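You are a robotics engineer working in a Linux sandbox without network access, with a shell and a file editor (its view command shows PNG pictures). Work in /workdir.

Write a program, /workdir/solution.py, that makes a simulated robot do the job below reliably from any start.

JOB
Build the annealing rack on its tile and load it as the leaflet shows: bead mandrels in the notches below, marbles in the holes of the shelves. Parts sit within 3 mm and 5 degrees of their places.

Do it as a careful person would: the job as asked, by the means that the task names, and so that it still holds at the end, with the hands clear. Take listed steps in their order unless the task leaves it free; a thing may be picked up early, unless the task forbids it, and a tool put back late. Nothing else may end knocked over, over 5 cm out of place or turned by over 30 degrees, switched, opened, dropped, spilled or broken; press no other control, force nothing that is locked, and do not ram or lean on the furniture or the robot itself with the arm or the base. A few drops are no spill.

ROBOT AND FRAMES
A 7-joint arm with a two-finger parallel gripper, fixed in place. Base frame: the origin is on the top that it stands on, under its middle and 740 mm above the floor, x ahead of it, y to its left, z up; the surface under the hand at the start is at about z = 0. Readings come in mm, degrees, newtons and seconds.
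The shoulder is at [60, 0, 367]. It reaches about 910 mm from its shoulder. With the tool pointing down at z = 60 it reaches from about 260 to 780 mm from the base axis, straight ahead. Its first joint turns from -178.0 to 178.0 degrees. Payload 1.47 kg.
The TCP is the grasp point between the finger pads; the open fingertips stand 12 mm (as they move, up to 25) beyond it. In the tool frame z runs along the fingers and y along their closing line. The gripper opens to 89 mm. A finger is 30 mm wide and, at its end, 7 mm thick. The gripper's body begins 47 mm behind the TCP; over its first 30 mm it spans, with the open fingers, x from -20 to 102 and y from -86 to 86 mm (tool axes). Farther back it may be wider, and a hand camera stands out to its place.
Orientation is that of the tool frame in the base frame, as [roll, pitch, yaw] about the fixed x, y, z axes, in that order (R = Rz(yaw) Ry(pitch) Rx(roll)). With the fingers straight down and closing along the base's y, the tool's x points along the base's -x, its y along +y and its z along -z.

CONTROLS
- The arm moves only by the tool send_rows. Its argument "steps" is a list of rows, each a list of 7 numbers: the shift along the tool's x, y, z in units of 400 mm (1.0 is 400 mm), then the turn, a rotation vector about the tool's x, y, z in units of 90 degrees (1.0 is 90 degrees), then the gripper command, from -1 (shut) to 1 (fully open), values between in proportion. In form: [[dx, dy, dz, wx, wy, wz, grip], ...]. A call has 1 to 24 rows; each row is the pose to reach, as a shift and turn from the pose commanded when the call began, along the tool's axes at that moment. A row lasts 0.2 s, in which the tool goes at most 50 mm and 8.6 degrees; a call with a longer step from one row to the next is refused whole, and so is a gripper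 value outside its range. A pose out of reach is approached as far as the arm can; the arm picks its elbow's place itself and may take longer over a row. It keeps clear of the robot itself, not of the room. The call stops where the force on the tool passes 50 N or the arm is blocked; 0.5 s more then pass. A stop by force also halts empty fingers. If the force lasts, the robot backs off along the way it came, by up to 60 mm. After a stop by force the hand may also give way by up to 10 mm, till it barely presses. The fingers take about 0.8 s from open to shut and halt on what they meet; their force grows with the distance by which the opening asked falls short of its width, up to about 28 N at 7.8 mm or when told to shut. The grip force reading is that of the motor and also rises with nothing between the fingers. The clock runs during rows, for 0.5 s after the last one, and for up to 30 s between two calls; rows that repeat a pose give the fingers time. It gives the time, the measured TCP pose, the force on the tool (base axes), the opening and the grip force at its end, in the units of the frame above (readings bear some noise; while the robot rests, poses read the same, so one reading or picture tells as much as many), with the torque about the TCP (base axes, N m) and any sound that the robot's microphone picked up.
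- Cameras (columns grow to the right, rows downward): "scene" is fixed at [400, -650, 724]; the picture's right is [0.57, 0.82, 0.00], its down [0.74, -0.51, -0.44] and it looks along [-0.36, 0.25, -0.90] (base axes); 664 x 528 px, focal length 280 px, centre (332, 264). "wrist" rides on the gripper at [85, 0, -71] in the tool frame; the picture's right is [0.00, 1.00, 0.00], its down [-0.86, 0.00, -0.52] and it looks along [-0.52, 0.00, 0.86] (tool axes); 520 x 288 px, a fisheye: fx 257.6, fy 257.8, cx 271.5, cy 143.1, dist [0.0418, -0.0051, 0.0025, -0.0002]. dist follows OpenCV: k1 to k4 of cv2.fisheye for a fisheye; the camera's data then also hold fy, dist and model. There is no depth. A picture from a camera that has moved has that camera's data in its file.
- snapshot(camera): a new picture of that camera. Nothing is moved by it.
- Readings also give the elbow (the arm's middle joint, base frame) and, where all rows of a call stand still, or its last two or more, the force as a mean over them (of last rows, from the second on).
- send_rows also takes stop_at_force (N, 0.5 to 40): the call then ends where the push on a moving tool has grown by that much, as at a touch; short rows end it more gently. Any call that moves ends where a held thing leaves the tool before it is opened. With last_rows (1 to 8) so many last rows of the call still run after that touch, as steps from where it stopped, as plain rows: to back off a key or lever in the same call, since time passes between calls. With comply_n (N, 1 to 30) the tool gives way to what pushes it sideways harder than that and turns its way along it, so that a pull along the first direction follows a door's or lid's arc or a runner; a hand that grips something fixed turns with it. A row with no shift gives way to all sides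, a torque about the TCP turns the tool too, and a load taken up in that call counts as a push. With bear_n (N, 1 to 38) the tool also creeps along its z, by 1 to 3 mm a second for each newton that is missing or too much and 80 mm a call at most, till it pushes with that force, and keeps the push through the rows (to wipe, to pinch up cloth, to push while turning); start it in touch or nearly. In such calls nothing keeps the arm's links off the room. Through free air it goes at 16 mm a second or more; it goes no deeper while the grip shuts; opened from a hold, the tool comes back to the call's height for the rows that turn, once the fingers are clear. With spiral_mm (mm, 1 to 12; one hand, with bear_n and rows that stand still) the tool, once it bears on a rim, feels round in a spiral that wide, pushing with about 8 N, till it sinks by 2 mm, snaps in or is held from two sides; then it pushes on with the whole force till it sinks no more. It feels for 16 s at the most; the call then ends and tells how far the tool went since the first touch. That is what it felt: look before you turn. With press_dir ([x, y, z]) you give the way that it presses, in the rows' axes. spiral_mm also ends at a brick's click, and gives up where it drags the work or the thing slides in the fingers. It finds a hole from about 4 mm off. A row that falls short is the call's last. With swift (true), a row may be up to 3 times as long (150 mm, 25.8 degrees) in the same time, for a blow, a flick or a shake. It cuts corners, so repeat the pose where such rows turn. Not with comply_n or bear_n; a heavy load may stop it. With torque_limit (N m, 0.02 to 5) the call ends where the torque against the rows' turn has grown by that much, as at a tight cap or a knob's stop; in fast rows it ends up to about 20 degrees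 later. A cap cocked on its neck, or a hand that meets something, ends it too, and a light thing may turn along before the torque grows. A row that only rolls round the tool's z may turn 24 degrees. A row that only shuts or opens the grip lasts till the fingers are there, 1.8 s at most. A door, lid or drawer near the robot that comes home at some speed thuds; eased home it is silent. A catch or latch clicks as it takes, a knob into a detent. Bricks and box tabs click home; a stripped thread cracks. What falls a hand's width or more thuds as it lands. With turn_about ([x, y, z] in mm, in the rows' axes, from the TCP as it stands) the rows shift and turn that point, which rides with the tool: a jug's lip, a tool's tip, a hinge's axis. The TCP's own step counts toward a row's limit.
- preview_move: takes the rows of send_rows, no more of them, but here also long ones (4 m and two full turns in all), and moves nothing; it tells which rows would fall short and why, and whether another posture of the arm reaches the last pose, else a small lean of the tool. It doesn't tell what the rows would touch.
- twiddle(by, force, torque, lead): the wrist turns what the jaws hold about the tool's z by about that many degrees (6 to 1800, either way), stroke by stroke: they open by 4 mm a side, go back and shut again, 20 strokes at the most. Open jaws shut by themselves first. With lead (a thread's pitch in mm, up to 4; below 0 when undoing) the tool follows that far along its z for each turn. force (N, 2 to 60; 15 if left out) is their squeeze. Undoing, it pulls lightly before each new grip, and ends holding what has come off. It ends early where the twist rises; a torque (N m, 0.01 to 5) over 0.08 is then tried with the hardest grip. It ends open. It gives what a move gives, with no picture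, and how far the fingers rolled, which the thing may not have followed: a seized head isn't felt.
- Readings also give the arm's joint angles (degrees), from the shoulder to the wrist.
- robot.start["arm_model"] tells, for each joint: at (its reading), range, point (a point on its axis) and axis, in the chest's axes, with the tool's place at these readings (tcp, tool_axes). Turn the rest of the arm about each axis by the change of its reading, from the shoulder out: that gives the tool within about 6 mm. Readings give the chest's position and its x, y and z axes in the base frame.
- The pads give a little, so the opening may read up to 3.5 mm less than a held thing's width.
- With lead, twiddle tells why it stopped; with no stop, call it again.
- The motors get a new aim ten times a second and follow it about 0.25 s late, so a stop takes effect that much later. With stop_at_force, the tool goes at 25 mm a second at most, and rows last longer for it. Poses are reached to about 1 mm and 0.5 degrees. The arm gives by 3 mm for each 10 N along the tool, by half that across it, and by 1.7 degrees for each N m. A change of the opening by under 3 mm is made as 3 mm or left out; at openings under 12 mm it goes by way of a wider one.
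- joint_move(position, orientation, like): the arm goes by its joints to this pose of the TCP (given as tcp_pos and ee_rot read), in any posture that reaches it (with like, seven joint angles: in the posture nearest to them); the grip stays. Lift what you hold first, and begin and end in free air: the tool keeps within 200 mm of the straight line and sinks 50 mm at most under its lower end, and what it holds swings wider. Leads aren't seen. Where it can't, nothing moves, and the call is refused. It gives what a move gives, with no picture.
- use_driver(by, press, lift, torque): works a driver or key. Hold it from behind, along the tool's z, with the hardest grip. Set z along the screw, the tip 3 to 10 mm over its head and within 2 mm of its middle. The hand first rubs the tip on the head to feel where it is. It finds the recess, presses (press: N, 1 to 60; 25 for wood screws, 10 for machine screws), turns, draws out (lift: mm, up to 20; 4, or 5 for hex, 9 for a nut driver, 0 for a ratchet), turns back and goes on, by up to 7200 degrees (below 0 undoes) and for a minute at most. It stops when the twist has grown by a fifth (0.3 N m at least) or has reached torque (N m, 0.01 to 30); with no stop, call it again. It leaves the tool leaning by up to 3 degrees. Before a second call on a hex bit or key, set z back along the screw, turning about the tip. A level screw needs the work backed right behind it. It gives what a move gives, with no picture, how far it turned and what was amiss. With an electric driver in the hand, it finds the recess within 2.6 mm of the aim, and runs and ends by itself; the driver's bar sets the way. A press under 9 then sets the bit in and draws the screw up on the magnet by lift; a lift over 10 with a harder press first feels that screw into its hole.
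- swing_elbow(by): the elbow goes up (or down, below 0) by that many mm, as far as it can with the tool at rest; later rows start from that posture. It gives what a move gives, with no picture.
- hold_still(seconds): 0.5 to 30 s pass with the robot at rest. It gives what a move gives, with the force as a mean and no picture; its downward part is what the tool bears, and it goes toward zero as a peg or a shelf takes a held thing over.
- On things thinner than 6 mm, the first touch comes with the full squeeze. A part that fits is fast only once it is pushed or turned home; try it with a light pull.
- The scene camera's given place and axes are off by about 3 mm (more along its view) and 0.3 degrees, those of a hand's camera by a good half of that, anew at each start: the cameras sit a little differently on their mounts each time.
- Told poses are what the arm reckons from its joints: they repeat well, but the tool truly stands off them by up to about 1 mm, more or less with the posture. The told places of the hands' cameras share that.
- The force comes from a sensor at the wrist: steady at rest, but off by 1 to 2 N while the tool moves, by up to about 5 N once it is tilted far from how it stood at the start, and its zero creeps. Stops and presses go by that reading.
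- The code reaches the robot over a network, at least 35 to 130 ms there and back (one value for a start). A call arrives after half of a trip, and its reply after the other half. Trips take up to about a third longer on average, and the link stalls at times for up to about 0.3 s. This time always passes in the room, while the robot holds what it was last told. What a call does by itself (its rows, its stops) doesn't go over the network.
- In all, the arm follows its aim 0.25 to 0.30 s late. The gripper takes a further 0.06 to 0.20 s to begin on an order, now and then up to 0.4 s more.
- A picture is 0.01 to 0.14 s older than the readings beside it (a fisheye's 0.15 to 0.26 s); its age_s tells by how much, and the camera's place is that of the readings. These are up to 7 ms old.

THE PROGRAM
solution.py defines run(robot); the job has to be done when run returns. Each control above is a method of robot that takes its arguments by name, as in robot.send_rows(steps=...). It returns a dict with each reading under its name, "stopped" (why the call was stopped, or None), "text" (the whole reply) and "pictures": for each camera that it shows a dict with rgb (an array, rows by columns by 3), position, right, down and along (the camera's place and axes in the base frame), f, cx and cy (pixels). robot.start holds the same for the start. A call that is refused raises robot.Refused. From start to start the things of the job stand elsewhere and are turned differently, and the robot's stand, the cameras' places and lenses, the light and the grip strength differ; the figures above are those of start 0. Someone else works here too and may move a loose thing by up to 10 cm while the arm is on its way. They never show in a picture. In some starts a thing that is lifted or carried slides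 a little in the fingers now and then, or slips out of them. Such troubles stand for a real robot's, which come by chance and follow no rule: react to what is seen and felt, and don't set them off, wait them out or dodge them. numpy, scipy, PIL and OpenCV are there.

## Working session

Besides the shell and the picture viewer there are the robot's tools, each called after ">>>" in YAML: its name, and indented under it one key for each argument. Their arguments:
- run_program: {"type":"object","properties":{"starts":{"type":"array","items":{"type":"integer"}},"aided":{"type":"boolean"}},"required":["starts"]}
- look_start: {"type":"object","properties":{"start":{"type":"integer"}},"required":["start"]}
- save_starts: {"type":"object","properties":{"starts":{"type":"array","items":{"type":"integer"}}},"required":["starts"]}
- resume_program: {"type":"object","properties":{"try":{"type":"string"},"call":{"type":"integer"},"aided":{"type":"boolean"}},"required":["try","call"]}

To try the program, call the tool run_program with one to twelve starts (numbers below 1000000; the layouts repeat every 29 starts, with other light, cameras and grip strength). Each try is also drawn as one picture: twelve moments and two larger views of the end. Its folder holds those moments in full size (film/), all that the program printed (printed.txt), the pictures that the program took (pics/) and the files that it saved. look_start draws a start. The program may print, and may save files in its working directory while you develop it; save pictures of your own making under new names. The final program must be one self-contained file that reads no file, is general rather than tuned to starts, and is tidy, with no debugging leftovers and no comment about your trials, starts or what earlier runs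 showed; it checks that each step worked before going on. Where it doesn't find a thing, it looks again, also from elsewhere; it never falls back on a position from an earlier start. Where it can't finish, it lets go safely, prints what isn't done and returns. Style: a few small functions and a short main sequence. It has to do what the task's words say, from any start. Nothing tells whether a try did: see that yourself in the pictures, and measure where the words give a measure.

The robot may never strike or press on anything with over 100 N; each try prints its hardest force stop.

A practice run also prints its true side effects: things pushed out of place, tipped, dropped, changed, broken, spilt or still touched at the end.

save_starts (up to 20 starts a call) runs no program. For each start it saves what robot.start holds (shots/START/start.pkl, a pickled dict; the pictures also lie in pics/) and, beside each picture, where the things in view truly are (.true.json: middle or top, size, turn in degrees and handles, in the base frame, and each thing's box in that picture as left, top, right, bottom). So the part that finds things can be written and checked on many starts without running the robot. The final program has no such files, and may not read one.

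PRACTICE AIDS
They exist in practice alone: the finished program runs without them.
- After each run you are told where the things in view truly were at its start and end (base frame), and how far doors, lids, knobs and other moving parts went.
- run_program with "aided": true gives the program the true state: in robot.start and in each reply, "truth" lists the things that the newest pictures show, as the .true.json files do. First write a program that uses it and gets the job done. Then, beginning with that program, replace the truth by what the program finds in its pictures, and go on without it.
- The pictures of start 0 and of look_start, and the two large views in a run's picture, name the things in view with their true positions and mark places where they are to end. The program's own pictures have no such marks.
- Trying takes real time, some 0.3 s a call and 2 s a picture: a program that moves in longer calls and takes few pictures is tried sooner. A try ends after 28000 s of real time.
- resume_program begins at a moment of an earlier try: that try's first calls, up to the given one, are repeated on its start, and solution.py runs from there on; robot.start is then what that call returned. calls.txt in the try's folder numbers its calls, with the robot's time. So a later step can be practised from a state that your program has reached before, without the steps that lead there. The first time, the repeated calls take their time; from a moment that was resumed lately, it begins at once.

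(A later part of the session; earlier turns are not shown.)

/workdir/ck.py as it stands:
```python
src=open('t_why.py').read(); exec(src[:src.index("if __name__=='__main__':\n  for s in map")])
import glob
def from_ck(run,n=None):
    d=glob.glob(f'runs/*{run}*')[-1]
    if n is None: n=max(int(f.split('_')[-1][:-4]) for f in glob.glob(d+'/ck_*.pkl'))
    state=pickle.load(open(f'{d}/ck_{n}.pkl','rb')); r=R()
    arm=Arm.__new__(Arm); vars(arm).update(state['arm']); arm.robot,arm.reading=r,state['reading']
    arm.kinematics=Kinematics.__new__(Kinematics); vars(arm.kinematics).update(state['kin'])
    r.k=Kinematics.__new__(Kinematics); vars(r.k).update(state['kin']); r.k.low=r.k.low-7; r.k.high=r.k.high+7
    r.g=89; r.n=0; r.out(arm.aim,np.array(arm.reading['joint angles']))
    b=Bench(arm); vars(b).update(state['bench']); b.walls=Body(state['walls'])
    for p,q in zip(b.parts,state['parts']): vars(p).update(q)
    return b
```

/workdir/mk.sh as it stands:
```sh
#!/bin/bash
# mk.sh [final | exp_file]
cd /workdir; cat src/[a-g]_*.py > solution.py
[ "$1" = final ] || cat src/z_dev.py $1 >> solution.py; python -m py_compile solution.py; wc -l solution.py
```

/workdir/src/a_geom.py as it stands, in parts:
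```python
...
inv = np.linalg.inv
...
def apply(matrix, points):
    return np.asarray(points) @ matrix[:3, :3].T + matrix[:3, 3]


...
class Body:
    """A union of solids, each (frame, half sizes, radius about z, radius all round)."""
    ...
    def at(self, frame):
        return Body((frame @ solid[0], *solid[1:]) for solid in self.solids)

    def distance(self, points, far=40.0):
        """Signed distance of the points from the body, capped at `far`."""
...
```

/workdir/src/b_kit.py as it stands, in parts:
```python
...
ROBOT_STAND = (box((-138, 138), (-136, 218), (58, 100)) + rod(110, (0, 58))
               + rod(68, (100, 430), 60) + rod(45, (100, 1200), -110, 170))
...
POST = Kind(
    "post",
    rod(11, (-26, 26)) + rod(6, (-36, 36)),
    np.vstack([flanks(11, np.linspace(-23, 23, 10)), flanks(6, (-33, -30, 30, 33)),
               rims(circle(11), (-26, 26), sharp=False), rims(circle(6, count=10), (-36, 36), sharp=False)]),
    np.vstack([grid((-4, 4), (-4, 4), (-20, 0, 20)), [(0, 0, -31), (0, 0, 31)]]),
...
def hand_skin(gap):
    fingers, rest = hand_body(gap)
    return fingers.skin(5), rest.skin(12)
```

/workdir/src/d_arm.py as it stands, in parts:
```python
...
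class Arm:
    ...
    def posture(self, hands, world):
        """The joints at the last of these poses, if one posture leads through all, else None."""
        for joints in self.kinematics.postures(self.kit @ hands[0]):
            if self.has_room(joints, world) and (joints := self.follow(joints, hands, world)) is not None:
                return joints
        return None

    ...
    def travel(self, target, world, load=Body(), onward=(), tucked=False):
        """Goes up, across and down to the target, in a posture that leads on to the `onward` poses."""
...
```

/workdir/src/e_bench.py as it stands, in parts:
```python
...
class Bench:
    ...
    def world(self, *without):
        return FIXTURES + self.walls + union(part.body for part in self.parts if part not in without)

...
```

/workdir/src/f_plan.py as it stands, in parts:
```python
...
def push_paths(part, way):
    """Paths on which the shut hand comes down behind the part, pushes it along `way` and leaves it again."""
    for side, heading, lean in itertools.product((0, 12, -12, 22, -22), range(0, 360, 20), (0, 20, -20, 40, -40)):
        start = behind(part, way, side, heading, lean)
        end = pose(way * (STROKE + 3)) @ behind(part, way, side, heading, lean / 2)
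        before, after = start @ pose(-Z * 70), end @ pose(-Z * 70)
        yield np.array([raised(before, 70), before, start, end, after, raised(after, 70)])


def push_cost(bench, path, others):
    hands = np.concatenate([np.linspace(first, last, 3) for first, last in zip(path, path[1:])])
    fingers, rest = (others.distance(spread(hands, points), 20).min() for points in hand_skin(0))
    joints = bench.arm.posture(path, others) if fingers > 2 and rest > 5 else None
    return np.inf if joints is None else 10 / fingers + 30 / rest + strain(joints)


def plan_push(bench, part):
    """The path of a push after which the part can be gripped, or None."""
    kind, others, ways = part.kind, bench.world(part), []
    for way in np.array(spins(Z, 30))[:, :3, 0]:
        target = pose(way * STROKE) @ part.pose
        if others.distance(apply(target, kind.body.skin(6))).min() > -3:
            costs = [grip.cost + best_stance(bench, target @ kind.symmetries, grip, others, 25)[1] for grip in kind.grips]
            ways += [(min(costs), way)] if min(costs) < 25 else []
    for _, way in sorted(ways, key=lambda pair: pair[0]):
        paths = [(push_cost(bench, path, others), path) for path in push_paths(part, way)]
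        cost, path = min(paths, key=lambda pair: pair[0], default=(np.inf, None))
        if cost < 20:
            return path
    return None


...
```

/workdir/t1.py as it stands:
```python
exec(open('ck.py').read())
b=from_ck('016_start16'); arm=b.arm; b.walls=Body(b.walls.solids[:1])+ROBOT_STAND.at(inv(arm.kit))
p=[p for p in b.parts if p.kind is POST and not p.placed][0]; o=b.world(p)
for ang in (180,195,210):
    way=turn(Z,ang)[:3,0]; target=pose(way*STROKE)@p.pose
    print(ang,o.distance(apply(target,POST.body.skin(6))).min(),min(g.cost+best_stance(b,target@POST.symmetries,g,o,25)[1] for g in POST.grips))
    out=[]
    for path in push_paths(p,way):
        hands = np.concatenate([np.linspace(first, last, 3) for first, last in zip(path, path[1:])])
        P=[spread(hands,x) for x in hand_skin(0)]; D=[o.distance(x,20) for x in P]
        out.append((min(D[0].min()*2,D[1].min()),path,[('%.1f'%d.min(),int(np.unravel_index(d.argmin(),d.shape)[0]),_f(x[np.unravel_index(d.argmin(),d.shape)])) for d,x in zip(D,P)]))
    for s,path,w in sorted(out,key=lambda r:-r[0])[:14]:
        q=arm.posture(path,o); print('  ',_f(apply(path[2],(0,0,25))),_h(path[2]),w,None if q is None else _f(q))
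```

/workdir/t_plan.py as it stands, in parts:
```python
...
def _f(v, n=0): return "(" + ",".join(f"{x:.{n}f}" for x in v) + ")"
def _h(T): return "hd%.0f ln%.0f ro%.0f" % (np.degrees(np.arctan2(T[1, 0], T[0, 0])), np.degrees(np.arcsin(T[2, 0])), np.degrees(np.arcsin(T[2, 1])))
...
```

```bash
cd /workdir && export OMP_NUM_THREADS=1 OPENBLAS_NUM_THREADS=1 && sed -i 's/itertools.product((0, 12, -12, 22, -22), range(0, 360, 20)/itertools.product((0, 22, -22, 33, -33), range(0, 360, 15)/' src/f_plan.py; time python t1.py | grep -v None
```

```text
180 -6.160502345098564 14.907076613573484
   (261,127,15) hd180 ln-40 ro0 [('5.0', 5, '(250,120,5)'), ('5.4', 5, '(249,149,56)')] (-79,-20,-1,164,4,55,8)
   (257,125,15) hd-165 ln-40 ro0 [('5.0', 7, '(230,115,5)'), ('3.2', 5, '(251,100,56)')] (-73,-18,-1,163,0,55,1)
   (262,136,15) hd-165 ln-40 ro0 [('3.1', 5, '(251,119,56)'), ('1.8', 5, '(256,111,56)')] (-75,-20,-0,164,-0,56,-0)
   (261,138,15) hd180 ln-40 ro0 [('5.0', 5, '(250,131,5)'), ('-0.5', 7, '(190,192,63)')] (-81,-20,-1,164,3,56,6)
   (260,129,15) hd165 ln-40 ro0 [('5.0', 5, '(249,145,56)'), ('-3.0', 5, '(138,177,19)')] (-85,-21,-0,165,8,55,14)
195 -3.862024950996158 13.470498091575713
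   (263,136,15) hd-165 ln-40 ro0 [('2.9', 5, '(251,119,56)'), ('1.8', 5, '(256,111,56)')] (-73,-20,-0,164,1,56,1)
   (262,147,15) hd-165 ln-40 ro0 [('3.7', 5, '(250,131,56)'), ('1.8', 5, '(255,123,56)')] (-76,-20,0,164,-0,56,-1)
   (261,138,15) hd180 ln-40 ro0 [('5.0', 5, '(250,131,5)'), ('0.8', 5, '(191,192,65)')] (-79,-20,-0,164,4,55,8)
210 0.0 14.461798264057915
   (262,146,15) hd-165 ln-40 ro0 [('3.9', 5, '(250,129,56)'), ('1.8', 5, '(255,121,56)')] (-74,-20,0,164,1,56,1)
   (261,148,15) hd180 ln-40 ro0 [('5.0', 5, '(250,141,5)'), ('-4.1', 5, '(183,202,73)')] (-79,-21,0,165,5,56,8)
   (262,144,15) hd-150 ln-40 ro0 [('1.5', 4, '(254,127,56)'), ('-4.6', 5, '(157,65,19)')] (-68,-21,1,165,-3,56,-6)
   (260,158,15) hd-165 ln-40 ro0 [('5.0', 7, '(235,138,5)'), ('-5.0', 5, '(185,193,56)')] (-76,-21,1,165,-0,56,-1)
real	0m53.797s
user	0m47.836s
sys	0m2.555s
```

```bash
cd /workdir && export OMP_NUM_THREADS=1 OPENBLAS_NUM_THREADS=1 && sed -i 's/kind.body.skin(6))).min() > -3:/kind.body.skin(6))).min() > -8:/' src/f_plan.py && ./mk.sh && cat > t1.py <<'E'
exec(open('ck.py').read())
b=from_ck('016_start16'); arm=b.arm; b.walls=Body(b.walls.solids[:1])+ROBOT_STAND.at(inv(arm.kit))
p=[p for p in b.parts if p.kind is POST and not p.placed][0]; o=b.world(p)
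t=time.time(); path=plan_push(b,p); print(time.time()-t)
if path is not None:
    print(push_cost(b,path,o))
    for h in path: print(_f(h[:3,3]),_h(h),_f(apply(h,(0,0,25))),[round(o.distance(apply(h,x),30).min(),1) for x in hand_skin(0)],_f(arm.posture([h],o)))
    arm.travel(path[0], b.world(), onward=path[:0:-1]); print(arm.reading['joint angles'])
E
python t1.py; (nohup python t_plan.py $(seq 0 28) > a.txt 2>&1 &)
```

```text
1597 solution.py
94.4822130203247
9.577968984380975
(200,127,158) hd180 ln-40 ro0 (216,127,138) [np.float64(30.0), np.float64(30.0)] (-82,2,0,150,6,68,4)
(200,127,88) hd180 ln-40 ro0 (216,127,68) [np.float64(25.9), np.float64(30.0)] (-81,15,0,149,7,55,3)
(245,127,34) hd180 ln-40 ro0 (261,127,15) [np.float64(5.0), np.float64(5.4)] (-80,24,1,155,11,41,1)
(218,127,34) hd180 ln-20 ro0 (226,127,10) [np.float64(5.0), np.float64(10.7)] (-76,15,2,167,16,18,-0)
(194,127,100) hd180 ln-20 ro0 (203,127,76) [np.float64(30.0), np.float64(30.0)] (-79,-3,0,166,7,37,6)
(194,127,170) hd180 ln-20 ro0 (203,127,146) [np.float64(30.0), np.float64(30.0)] (-79,-20,0,164,5,55,8)
[-80.33735341   1.65465048  -0.96020434 149.60463376   6.04680075
  68.49974502   4.46828825]
```

>>> run_program:
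  starts: [16,0,19,14,20,28]

```text
start 16: the program ran to its end; ended at 920 s after 527 calls; force stops 0; side effects: none; picture: runs/018_start16/film.png
truly, at the start (base frame, mm): notched mandrel rest middle [257.0, -606.0, 35.0], turned 180.0 degrees; narrow kiln shelf middle [277.0, -668.0, 32.0], turned 180.0 degrees; notched mandrel rest middle [257.0, -174.0, 35.0], turned 180.0 degrees; narrow kiln shelf middle [277.0, -112.0, 32.0], turned 180.0 degrees; kiln post middle [147.0, -618.0, 50.0], turned -80.0 degrees; sea swirl marble middle [402.0, -556.0, 37.0], turned 90.0 degrees; bead mandrel middle [417.0, -460.0, 33.0], turned 90.0 degrees; kiln post middle [455.0, -404.0, 50.0], turned 83.0 degrees; sea swirl marble middle [402.0, -224.0, 37.0], turned 90.0 degrees; bead mandrel middle [417.0, -320.0, 33.0], turned 90.0 degrees; kiln post middle [414.0, -635.0, 50.0], turned -13.0 degrees; sea swirl marble middle [342.0, -556.0, 37.0], turned 90.0 degrees; bead mandrel middle [367.0, -460.0, 33.0], turned 90.0 degrees; kiln post middle [77.0, -167.0, 11.0], turned -82.0 degrees; sea swirl marble middle [342.0, -224.0, 37.0], turned 90.0 degrees; bead mandrel middle [367.0, -320.0, 33.0], turned 90.0 degrees
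truly, at the end (base frame, mm): narrow kiln shelf middle [198.0, -390.0, 88.0], turned 90.0 degrees; notched mandrel rest middle [277.0, -391.0, 37.0], turned 90.0 degrees; narrow kiln shelf middle [278.0, -390.0, 88.0], turned 90.0 degrees; kiln post middle [197.0, -481.0, 56.0], turned -95.0 degrees; sea swirl marble middle [278.0, -354.0, 105.0], turned 43.0 degrees; bead mandrel middle [237.0, -409.0, 46.0], turned 180.0 degrees; kiln post middle [197.0, -300.0, 56.0], turned 37.0 degrees; sea swirl marble middle [198.0, -354.0, 105.0], turned 29.0 degrees; bead mandrel middle [237.0, -337.0, 46.0], turned 180.0 degrees; kiln post middle [277.0, -481.0, 56.0], turned -43.0 degrees; sea swirl marble middle [278.0, -426.0, 105.0], turned 29.0 degrees; bead mandrel middle [238.0, -445.0, 46.0], turned 180.0 degrees; kiln post middle [277.0, -299.0, 56.0], turned 142.0 degrees; sea swirl marble middle [198.0, -426.0, 105.0], turned 28.0 degrees; bead mandrel middle [238.0, -373.0, 46.0], turned -180.0 degrees; rack tile middle [237.0, -390.0, 22.0], turned 90.0 degrees
The rack is built and loaded.

start 0: the program ran to its end; ended at 1142 s after 679 calls; force stops 0; side effects: none; picture: runs/018_start0/film.png
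truly, at the start (base frame, mm): notched mandrel rest middle [144.0, -307.0, 35.0], turned 90.0 degrees; narrow kiln shelf middle [82.0, -327.0, 32.0], turned 90.0 degrees; notched mandrel rest middle [576.0, -307.0, 35.0], turned 90.0 degrees; narrow kiln shelf middle [638.0, -327.0, 32.0], turned 90.0 degrees; kiln post middle [327.0, -151.0, 11.0], turned -171.0 degrees; sea swirl marble middle [194.0, -452.0, 37.0], turned 0.0 degrees; bead mandrel middle [290.0, -467.0, 33.0], turned 0.0 degrees; kiln post middle [385.0, -151.0, 16.0], turned 7.0 degrees; sea swirl marble middle [526.0, -452.0, 37.0], turned 0.0 degrees; bead mandrel middle [430.0, -467.0, 33.0], turned 0.0 degrees; kiln post middle [194.0, -222.0, 54.0], turned 0.0 degrees; sea swirl marble middle [194.0, -392.0, 37.0], turned 0.0 degrees; bead mandrel middle [290.0, -417.0, 33.0], turned 0.0 degrees; kiln post middle [564.0, -163.0, 11.0], turned -78.0 degrees; sea swirl marble middle [526.0, -392.0, 37.0], turned 0.0 degrees; bead mandrel middle [430.0, -417.0, 33.0], turned 0.0 degrees
truly, at the end (base frame, mm): notched mandrel rest middle [359.0, -328.0, 37.0], turned 180.0 degrees; narrow kiln shelf middle [359.0, -327.0, 88.0], turned -180.0 degrees; notched mandrel rest middle [359.0, -248.0, 37.0], turned -180.0 degrees; narrow kiln shelf middle [360.0, -247.0, 88.0], turned 180.0 degrees; kiln post middle [269.0, -328.0, 56.0], turned -56.0 degrees; sea swirl marble middle [396.0, -247.0, 105.0], turned 61.0 degrees; kiln post middle [450.0, -328.0, 56.0], turned 132.0 degrees; sea swirl marble middle [323.0, -327.0, 105.0], turned 42.0 degrees; bead mandrel middle [341.0, -289.0, 46.0], turned -90.0 degrees; kiln post middle [269.0, -247.0, 56.0], turned 58.0 degrees; sea swirl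 marble middle [324.0, -247.0, 105.0], turned 58.0 degrees; bead mandrel middle [377.0, -289.0, 46.0], turned -90.0 degrees; kiln post middle [451.0, -248.0, 56.0], turned -56.0 degrees; sea swirl marble middle [395.0, -327.0, 105.0], turned 43.0 degrees; bead mandrel middle [305.0, -287.0, 46.0], turned -90.0 degrees; kiln rack leaflet middle [452.0, -34.0, 133.0], turned -7.0 degrees
Setback: the post is not well in the fingers
Setback: it found no way there; nothing moved
The rack is built and loaded.

start 19: the program ran to its end; ended at 708 s after 459 calls; force stops 0; side effects: none; picture: runs/018_start19/film.png
truly, at the start (base frame, mm): notched mandrel rest middle [610.0, -247.0, 35.0], turned -135.0 degrees; narrow kiln shelf middle [668.0, -276.0, 32.0], turned -135.0 degrees; notched mandrel rest middle [305.0, 59.0, 35.0], turned -135.0 degrees; narrow kiln shelf middle [275.0, 117.0, 32.0], turned -135.0 degrees; kiln post middle [615.0, -190.0, 50.0], turned 127.0 degrees; sea swirl marble middle [677.0, -109.0, 37.0], turned 135.0 degrees; bead mandrel middle [620.0, -30.0, 33.0], turned 135.0 degrees; kiln post middle [305.0, -159.0, 21.0], turned 171.0 degrees; sea swirl marble middle [443.0, 126.0, 37.0], turned 135.0 degrees; bead mandrel middle [521.0, 69.0, 33.0], turned 135.0 degrees; kiln post middle [721.0, -125.0, 50.0], turned -157.0 degrees; sea swirl marble middle [635.0, -151.0, 37.0], turned 135.0 degrees; bead mandrel middle [585.0, -66.0, 33.0], turned 135.0 degrees; kiln post middle [367.0, 11.0, 50.0], turned 179.0 degrees; sea swirl marble middle [400.0, 84.0, 37.0], turned 135.0 degrees; bead mandrel middle [486.0, 33.0, 33.0], turned 135.0 degrees
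truly, at the end (base frame, mm): notched mandrel rest middle [416.0, -137.0, 37.0], turned 135.0 degrees; narrow kiln shelf middle [416.0, -137.0, 88.0], turned 135.0 degrees; notched mandrel rest middle [473.0, -80.0, 37.0], turned 135.0 degrees; narrow kiln shelf middle [473.0, -80.0, 88.0], turned 135.0 degrees; kiln post middle [480.0, -201.0, 56.0], turned 97.0 degrees; sea swirl marble middle [498.0, -106.0, 105.0], turned 77.0 degrees; bead mandrel middle [457.0, -122.0, 46.0], turned -135.0 degrees; kiln post middle [408.0, -16.0, 56.0], turned 118.0 degrees; sea swirl marble middle [441.0, -162.0, 105.0], turned 79.0 degrees; bead mandrel middle [406.0, -71.0, 46.0], turned -135.0 degrees; kiln post middle [352.0, -72.0, 56.0], turned 170.0 degrees; sea swirl marble middle [447.0, -55.0, 105.0], turned 92.0 degrees; bead mandrel middle [482.0, -147.0, 46.0], turned -135.0 degrees; kiln post middle [537.0, -144.0, 56.0], turned 120.0 degrees; sea swirl marble middle [390.0, -111.0, 105.0], turned 73.0 degrees; bead mandrel middle [431.0, -96.0, 46.0], turned -135.0 degrees
The rack is built and loaded.

start 14: the program ran to its end; ended at 895 s after 558 calls; force stops 0; side effects: none; picture: runs/018_start14/film.png
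truly, at the start (base frame, mm): notched mandrel rest middle [716.0, -282.0, 35.0], turned -135.0 degrees; narrow kiln shelf middle [774.0, -312.0, 32.0], turned -135.0 degrees; notched mandrel rest middle [411.0, 23.0, 35.0], turned -135.0 degrees; narrow kiln shelf middle [381.0, 81.0, 32.0], turned -135.0 degrees; kiln post middle [804.0, -191.0, 50.0], turned 40.0 degrees; sea swirl marble middle [784.0, -144.0, 37.0], turned 135.0 degrees; bead mandrel middle [726.0, -65.0, 33.0], turned 135.0 degrees; kiln post middle [514.0, -361.0, 11.0], turned -131.0 degrees; sea swirl marble middle [549.0, 91.0, 37.0], turned 135.0 degrees; bead mandrel middle [627.0, 33.0, 33.0], turned 135.0 degrees; kiln post middle [859.0, -184.0, 50.0], turned -169.0 degrees; sea swirl marble middle [741.0, -186.0, 37.0], turned 135.0 degrees; bead mandrel middle [691.0, -101.0, 33.0], turned 135.0 degrees; kiln post middle [322.0, -108.0, 11.0], turned 120.0 degrees; sea swirl marble middle [506.0, 48.0, 37.0], turned 135.0 degrees; bead mandrel middle [592.0, -2.0, 33.0], turned 135.0 degrees
truly, at the end (base frame, mm): notched mandrel rest middle [577.0, -115.0, 37.0], turned 135.0 degrees; narrow kiln shelf middle [577.0, -115.0, 88.0], turned 135.0 degrees; notched mandrel rest middle [521.0, -172.0, 37.0], turned 135.0 degrees; narrow kiln shelf middle [521.0, -172.0, 88.0], turned 135.0 degrees; kiln post middle [585.0, -236.0, 56.0], turned 10.0 degrees; sea swirl marble middle [551.0, -90.0, 105.0], turned 74.0 degrees; bead mandrel middle [562.0, -155.0, 46.0], turned -135.0 degrees; kiln post middle [512.0, -51.0, 56.0], turned -166.0 degrees; sea swirl marble middle [495.0, -147.0, 105.0], turned 75.0 degrees; bead mandrel middle [511.0, -106.0, 46.0], turned -135.0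 degrees; kiln post middle [456.0, -108.0, 56.0], turned 131.0 degrees; sea swirl marble middle [603.0, -140.0, 105.0], turned 78.0 degrees; bead mandrel middle [587.0, -182.0, 46.0], turned -135.0 degrees; kiln post middle [641.0, -179.0, 56.0], turned -41.0 degrees; sea swirl marble middle [546.0, -198.0, 105.0], turned 81.0 degrees; bead mandrel middle [536.0, -132.0, 46.0], turned -135.0 degrees
Setback: the post is not where it was
The rack is built and loaded.

start 20: the program ran to its end; ended at 878 s after 564 calls; force stops 0; side effects: none; picture: runs/018_start20/film.png
truly, at the start (base frame, mm): notched mandrel rest middle [257.0, -706.0, 35.0], turned 180.0 degrees; narrow kiln shelf middle [277.0, -768.0, 32.0], turned 180.0 degrees; notched mandrel rest middle [257.0, -274.0, 35.0], turned 180.0 degrees; narrow kiln shelf middle [277.0, -212.0, 32.0], turned 180.0 degrees; kiln post middle [263.0, -336.0, 50.0], turned -69.0 degrees; sea swirl marble middle [402.0, -656.0, 37.0], turned 90.0 degrees; bead mandrel middle [417.0, -560.0, 33.0], turned 90.0 degrees; kiln post middle [94.0, -284.0, 11.0], turned -88.0 degrees; sea swirl marble middle [402.0, -324.0, 37.0], turned 90.0 degrees; bead mandrel middle [417.0, -420.0, 33.0], turned 90.0 degrees; kiln post middle [99.0, -579.0, 11.0], turned 89.0 degrees; sea swirl marble middle [342.0, -656.0, 37.0], turned 90.0 degrees; bead mandrel middle [367.0, -560.0, 33.0], turned 90.0 degrees; kiln post middle [328.0, -399.0, 50.0], turned -99.0 degrees; sea swirl marble middle [342.0, -324.0, 37.0], turned 90.0 degrees; bead mandrel middle [367.0, -420.0, 33.0], turned 90.0 degrees
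truly, at the end (base frame, mm): notched mandrel rest middle [276.0, -488.0, 37.0], turned 90.0 degrees; narrow kiln shelf middle [275.0, -488.0, 88.0], turned 90.0 degrees; narrow kiln shelf middle [196.0, -489.0, 88.0], turned 90.0 degrees; kiln post middle [196.0, -397.0, 56.0], turned -114.0 degrees; sea swirl marble middle [275.0, -452.0, 105.0], turned 38.0 degrees; bead mandrel middle [236.0, -507.0, 46.0], turned -180.0 degrees; kiln post middle [275.0, -397.0, 56.0], turned 49.0 degrees; sea swirl marble middle [196.0, -453.0, 105.0], turned 31.0 degrees; bead mandrel middle [236.0, -471.0, 46.0], turned -180.0 degrees; kiln post middle [276.0, -579.0, 56.0], turned 141.0 degrees; sea swirl marble middle [275.0, -524.0, 105.0], turned 29.0 degrees; bead mandrel middle [236.0, -542.0, 46.0], turned -180.0 degrees; kiln post middle [196.0, -579.0, 56.0], turned -144.0 degrees; sea swirl marble middle [196.0, -525.0, 105.0], turned 13.0 degrees; bead mandrel middle [237.0, -434.0, 46.0], turned -180.0 degrees; rack tile middle [236.0, -488.0, 22.0], turned 90.0 degrees
The rack is built and loaded.

start 28: the program ran to its end; ended at 1192 s after 835 calls; force stops 0; side effects: none; picture: runs/018_start28/film.png
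truly, at the start (base frame, mm): notched mandrel rest middle [257.0, -606.0, 35.0], turned 180.0 degrees; narrow kiln shelf middle [277.0, -668.0, 32.0], turned 180.0 degrees; notched mandrel rest middle [257.0, -174.0, 35.0], turned 180.0 degrees; narrow kiln shelf middle [277.0, -112.0, 32.0], turned 180.0 degrees; kiln post middle [453.0, -333.0, 50.0], turned 9.0 degrees; sea swirl marble middle [402.0, -556.0, 37.0], turned 90.0 degrees; bead mandrel middle [417.0, -460.0, 33.0], turned 90.0 degrees; kiln post middle [290.0, -246.0, 50.0], turned 35.0 degrees; sea swirl marble middle [402.0, -224.0, 37.0], turned 90.0 degrees; bead mandrel middle [417.0, -320.0, 33.0], turned 90.0 degrees; kiln post middle [147.0, -538.0, 50.0], turned 171.0 degrees; sea swirl marble middle [342.0, -556.0, 37.0], turned 90.0 degrees; bead mandrel middle [367.0, -460.0, 33.0], turned 90.0 degrees; kiln post middle [145.0, -196.0, 50.0], turned -146.0 degrees; sea swirl marble middle [342.0, -224.0, 37.0], turned 90.0 degrees; bead mandrel middle [367.0, -320.0, 33.0], turned 90.0 degrees
truly, at the end (base frame, mm): narrow kiln shelf middle [197.0, -391.0, 88.0], turned 90.0 degrees; notched mandrel rest middle [277.0, -391.0, 37.0], turned 90.0 degrees; narrow kiln shelf middle [277.0, -391.0, 88.0], turned 90.0 degrees; kiln post middle [197.0, -300.0, 56.0], turned -53.0 degrees; sea swirl marble middle [278.0, -355.0, 105.0], turned 46.0 degrees; bead mandrel middle [237.0, -410.0, 46.0], turned 180.0 degrees; kiln post middle [276.0, -482.0, 56.0], turned -10.0 degrees; sea swirl marble middle [197.0, -355.0, 105.0], turned 31.0 degrees; bead mandrel middle [237.0, -337.0, 46.0], turned 180.0 degrees; kiln post middle [196.0, -482.0, 56.0], turned 156.0 degrees; sea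 swirl marble middle [277.0, -427.0, 105.0], turned 33.0 degrees; bead mandrel middle [237.0, -445.0, 46.0], turned 180.0 degrees; kiln post middle [277.0, -299.0, 56.0], turned -174.0 degrees; sea swirl marble middle [196.0, -427.0, 105.0], turned 35.0 degrees; bead mandrel middle [236.0, -374.0, 46.0], turned 180.0 degrees; rack tile middle [237.0, -390.0, 22.0], turned 90.0 degrees
Setback: the rest is not well in the fingers
The rack is built and loaded.
```

```bash
cd /workdir; ls; wc -l src/*; cat lg.sh; cat a.txt | tail -40
```

```text
__pycache__
a.txt
b.txt
base.py
cams4.pkl
ck.py
col.py
dev.py
ds.py
e1.py
ed.py
exp
g.py
g2.py
lf.py
lg.sh
meas.py
mk.sh
mkb.py
pics
pl.py
prof.py
rect.py
resume.txt
run.sh
runs
shots
sm.py
solution.py
src
start0
sv.py
t1.py
t2.py
t3.py
t4.py
t_cal.py
t_col.py
t_dbg.py
t_det.py
t_kit.py
t_lf.py
t_lf2.py
t_plan.py
t_show.py
t_sv.py
t_w.py
t_why.py
tab.py
v
  184 src/a_geom.py
  215 src/b_kit.py
  309 src/c_vision.py
  216 src/d_arm.py
  202 src/e_bench.py
  202 src/f_plan.py
  181 src/g_job.py
   88 src/z_dev.py
 1597 total
#!/bin/bash
# lg.sh run : short log
grep -E "^(MOVE|STOCK|END|  !!|    (locate|lowered))" /workdir/runs/*$1*/log.txt | cut -c1-${2:-200}
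   post (-118,41,36) (380,-170,36) 22 c8.1 hd-180 ln26 ro0 | hd-91 ln-35 ro0 3s (-49,36,-28,136,-26,-16,48) 
   post (27,137,11) (220,-170,50) 22 c19.2 hd92 ln35 ro0 | hd-98 ln-55 ro0 4s  
S 19
   post (-209,-184,50) (91,40,56) 22 c1.2 hd-150 ln0 ro0 | hd180 ln0 ro0 3s  
   post (62,134,21) (91,-40,56) 22 c18.3 hd111 ln30 ro-13 | hd180 ln-30 ro0 1s (3,41,8,157,73,-41,53)  legs3
S 20
   rest (-216,-20,35) (0,40,37) 12 c2.2 hd-90 ln15 ro-0 | hd180 ln15 ro-0 0s   legs3
   mandrel (70,-130,33) (54,0,46) 20 c8.5 hd176 ln-14 ro15 | hd-90 ln-15 ro0 0s  
   post (206,143,11) (380,-170,36) 22 c17.3 hd92 ln35 ro0 | hd-90 ln-55 ro0 2s  
   post (-89,138,11) (380,-170,10) 22 c8.8 hd-91 ln0 ro0 | hd-105 ln0 ro0 15s  
   post (380,-170,10) (380,-70,36) 22 c17.3 hd-105 ln-45 ro0 | hd-5 ln45 ro0 3s  
   shelf (-278,-40,32) (0,-40,88) 50 c17.1 hd-86 ln14 ro17 | hd-176 ln14 ro17 1s  
S 21
   post (-48,143,11) (440,-170,10) 22 c4.8 hd-81 ln-0 ro0 | hd-90 ln0 ro0 7s  
   post (440,-170,10) (160,-50,50) 22 c17.0 hd-90 ln-45 ro0 | hd140 ln45 ro0 3s  
S 22
   post (264,96,50) (91,40,56) 22 c3.8 hd-135 ln-15 ro0 | hd180 ln-15 ro0 3s (3,2,0,169,2,25,1) 
   post (-166,145,11) (440,-170,36) 22 c17.2 hd91 ln35 ro0 | hd-90 ln-55 ro0 1s  
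S 23
   post (-112,99,50) (-91,40,56) 22 c0.1 hd-165 ln-0 ro-0 | hd180 ln0 ro0 4s  
   post (-210,-237,36) (91,40,56) 22 c2.2 hd-135 ln15 ro-0 | hd150 ln15 ro0 4s  
   post (251,92,50) (-91,-40,56) 22 c3.2 hd-135 ln-15 ro0 | hd180 ln-15 ro0 3s (1,3,0,167,0,25,0) 
   post (-18,146,11) (440,-170,36) 22 c18.0 hd87 ln35 ro0 | hd-90 ln-55 ro0 1s  
S 24
   post (-140,151,11) (-220,-170,50) 22 c19.2 hd94 ln35 ro0 | hd-71 ln-55 ro0 1s  
S 25
   post (-225,143,11) (440,-170,10) 22 c7.1 hd-138 ln-0 ro0 | hd-90 ln0 ro0 5s   legs3
   post (440,-170,10) (160,-50,50) 22 c17.1 hd-90 ln-45 ro0 | hd-25 ln45 ro0 3s  
   post (76,143,11) (440,-170,10) 22 c7.1 hd-90 ln0 ro0 | hd-90 ln0 ro0 6s  
   post (440,-170,10) (160,-50,50) 22 c17.1 hd-90 ln-45 ro0 | hd-25 ln45 ro0 3s  
S 26
   rest (-216,-19,35) (0,40,37) 12 c0.7 hd-90 ln-0 ro0 | hd180 ln-0 ro0 0s   legs3
   post (201,84,50) (91,-40,56) 22 c1.9 hd-135 ln-15 ro0 | hd180 ln-15 ro0 3s  
S 27
   post (-220,97,50) (-91,40,56) 22 c0.1 hd-165 ln0 ro0 | hd180 ln0 ro0 4s  
   post (-1,147,11) (440,-170,36) 22 c18.2 hd94 ln35 ro-0 | hd-90 ln-55 ro0 2s  
S 28
   mandrel (70,-180,33) (54,0,46) 20 c11.5 hd-180 ln-0 ro-30 | hd-90 ln-0 ro0 0s (-46,32,2,129,98,20,-49) 
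   post (57,-216,50) (91,40,56) 22 c0.4 hd-120 ln0 ro0 | hd180 ln0 ro0 4s  
   post (194,92,50) (91,-40,56) 22 c3.2 hd-165 ln-15 ro0 | hd180 ln-15 ro0 4s (-68,3,0,166,4,26,3) 
```

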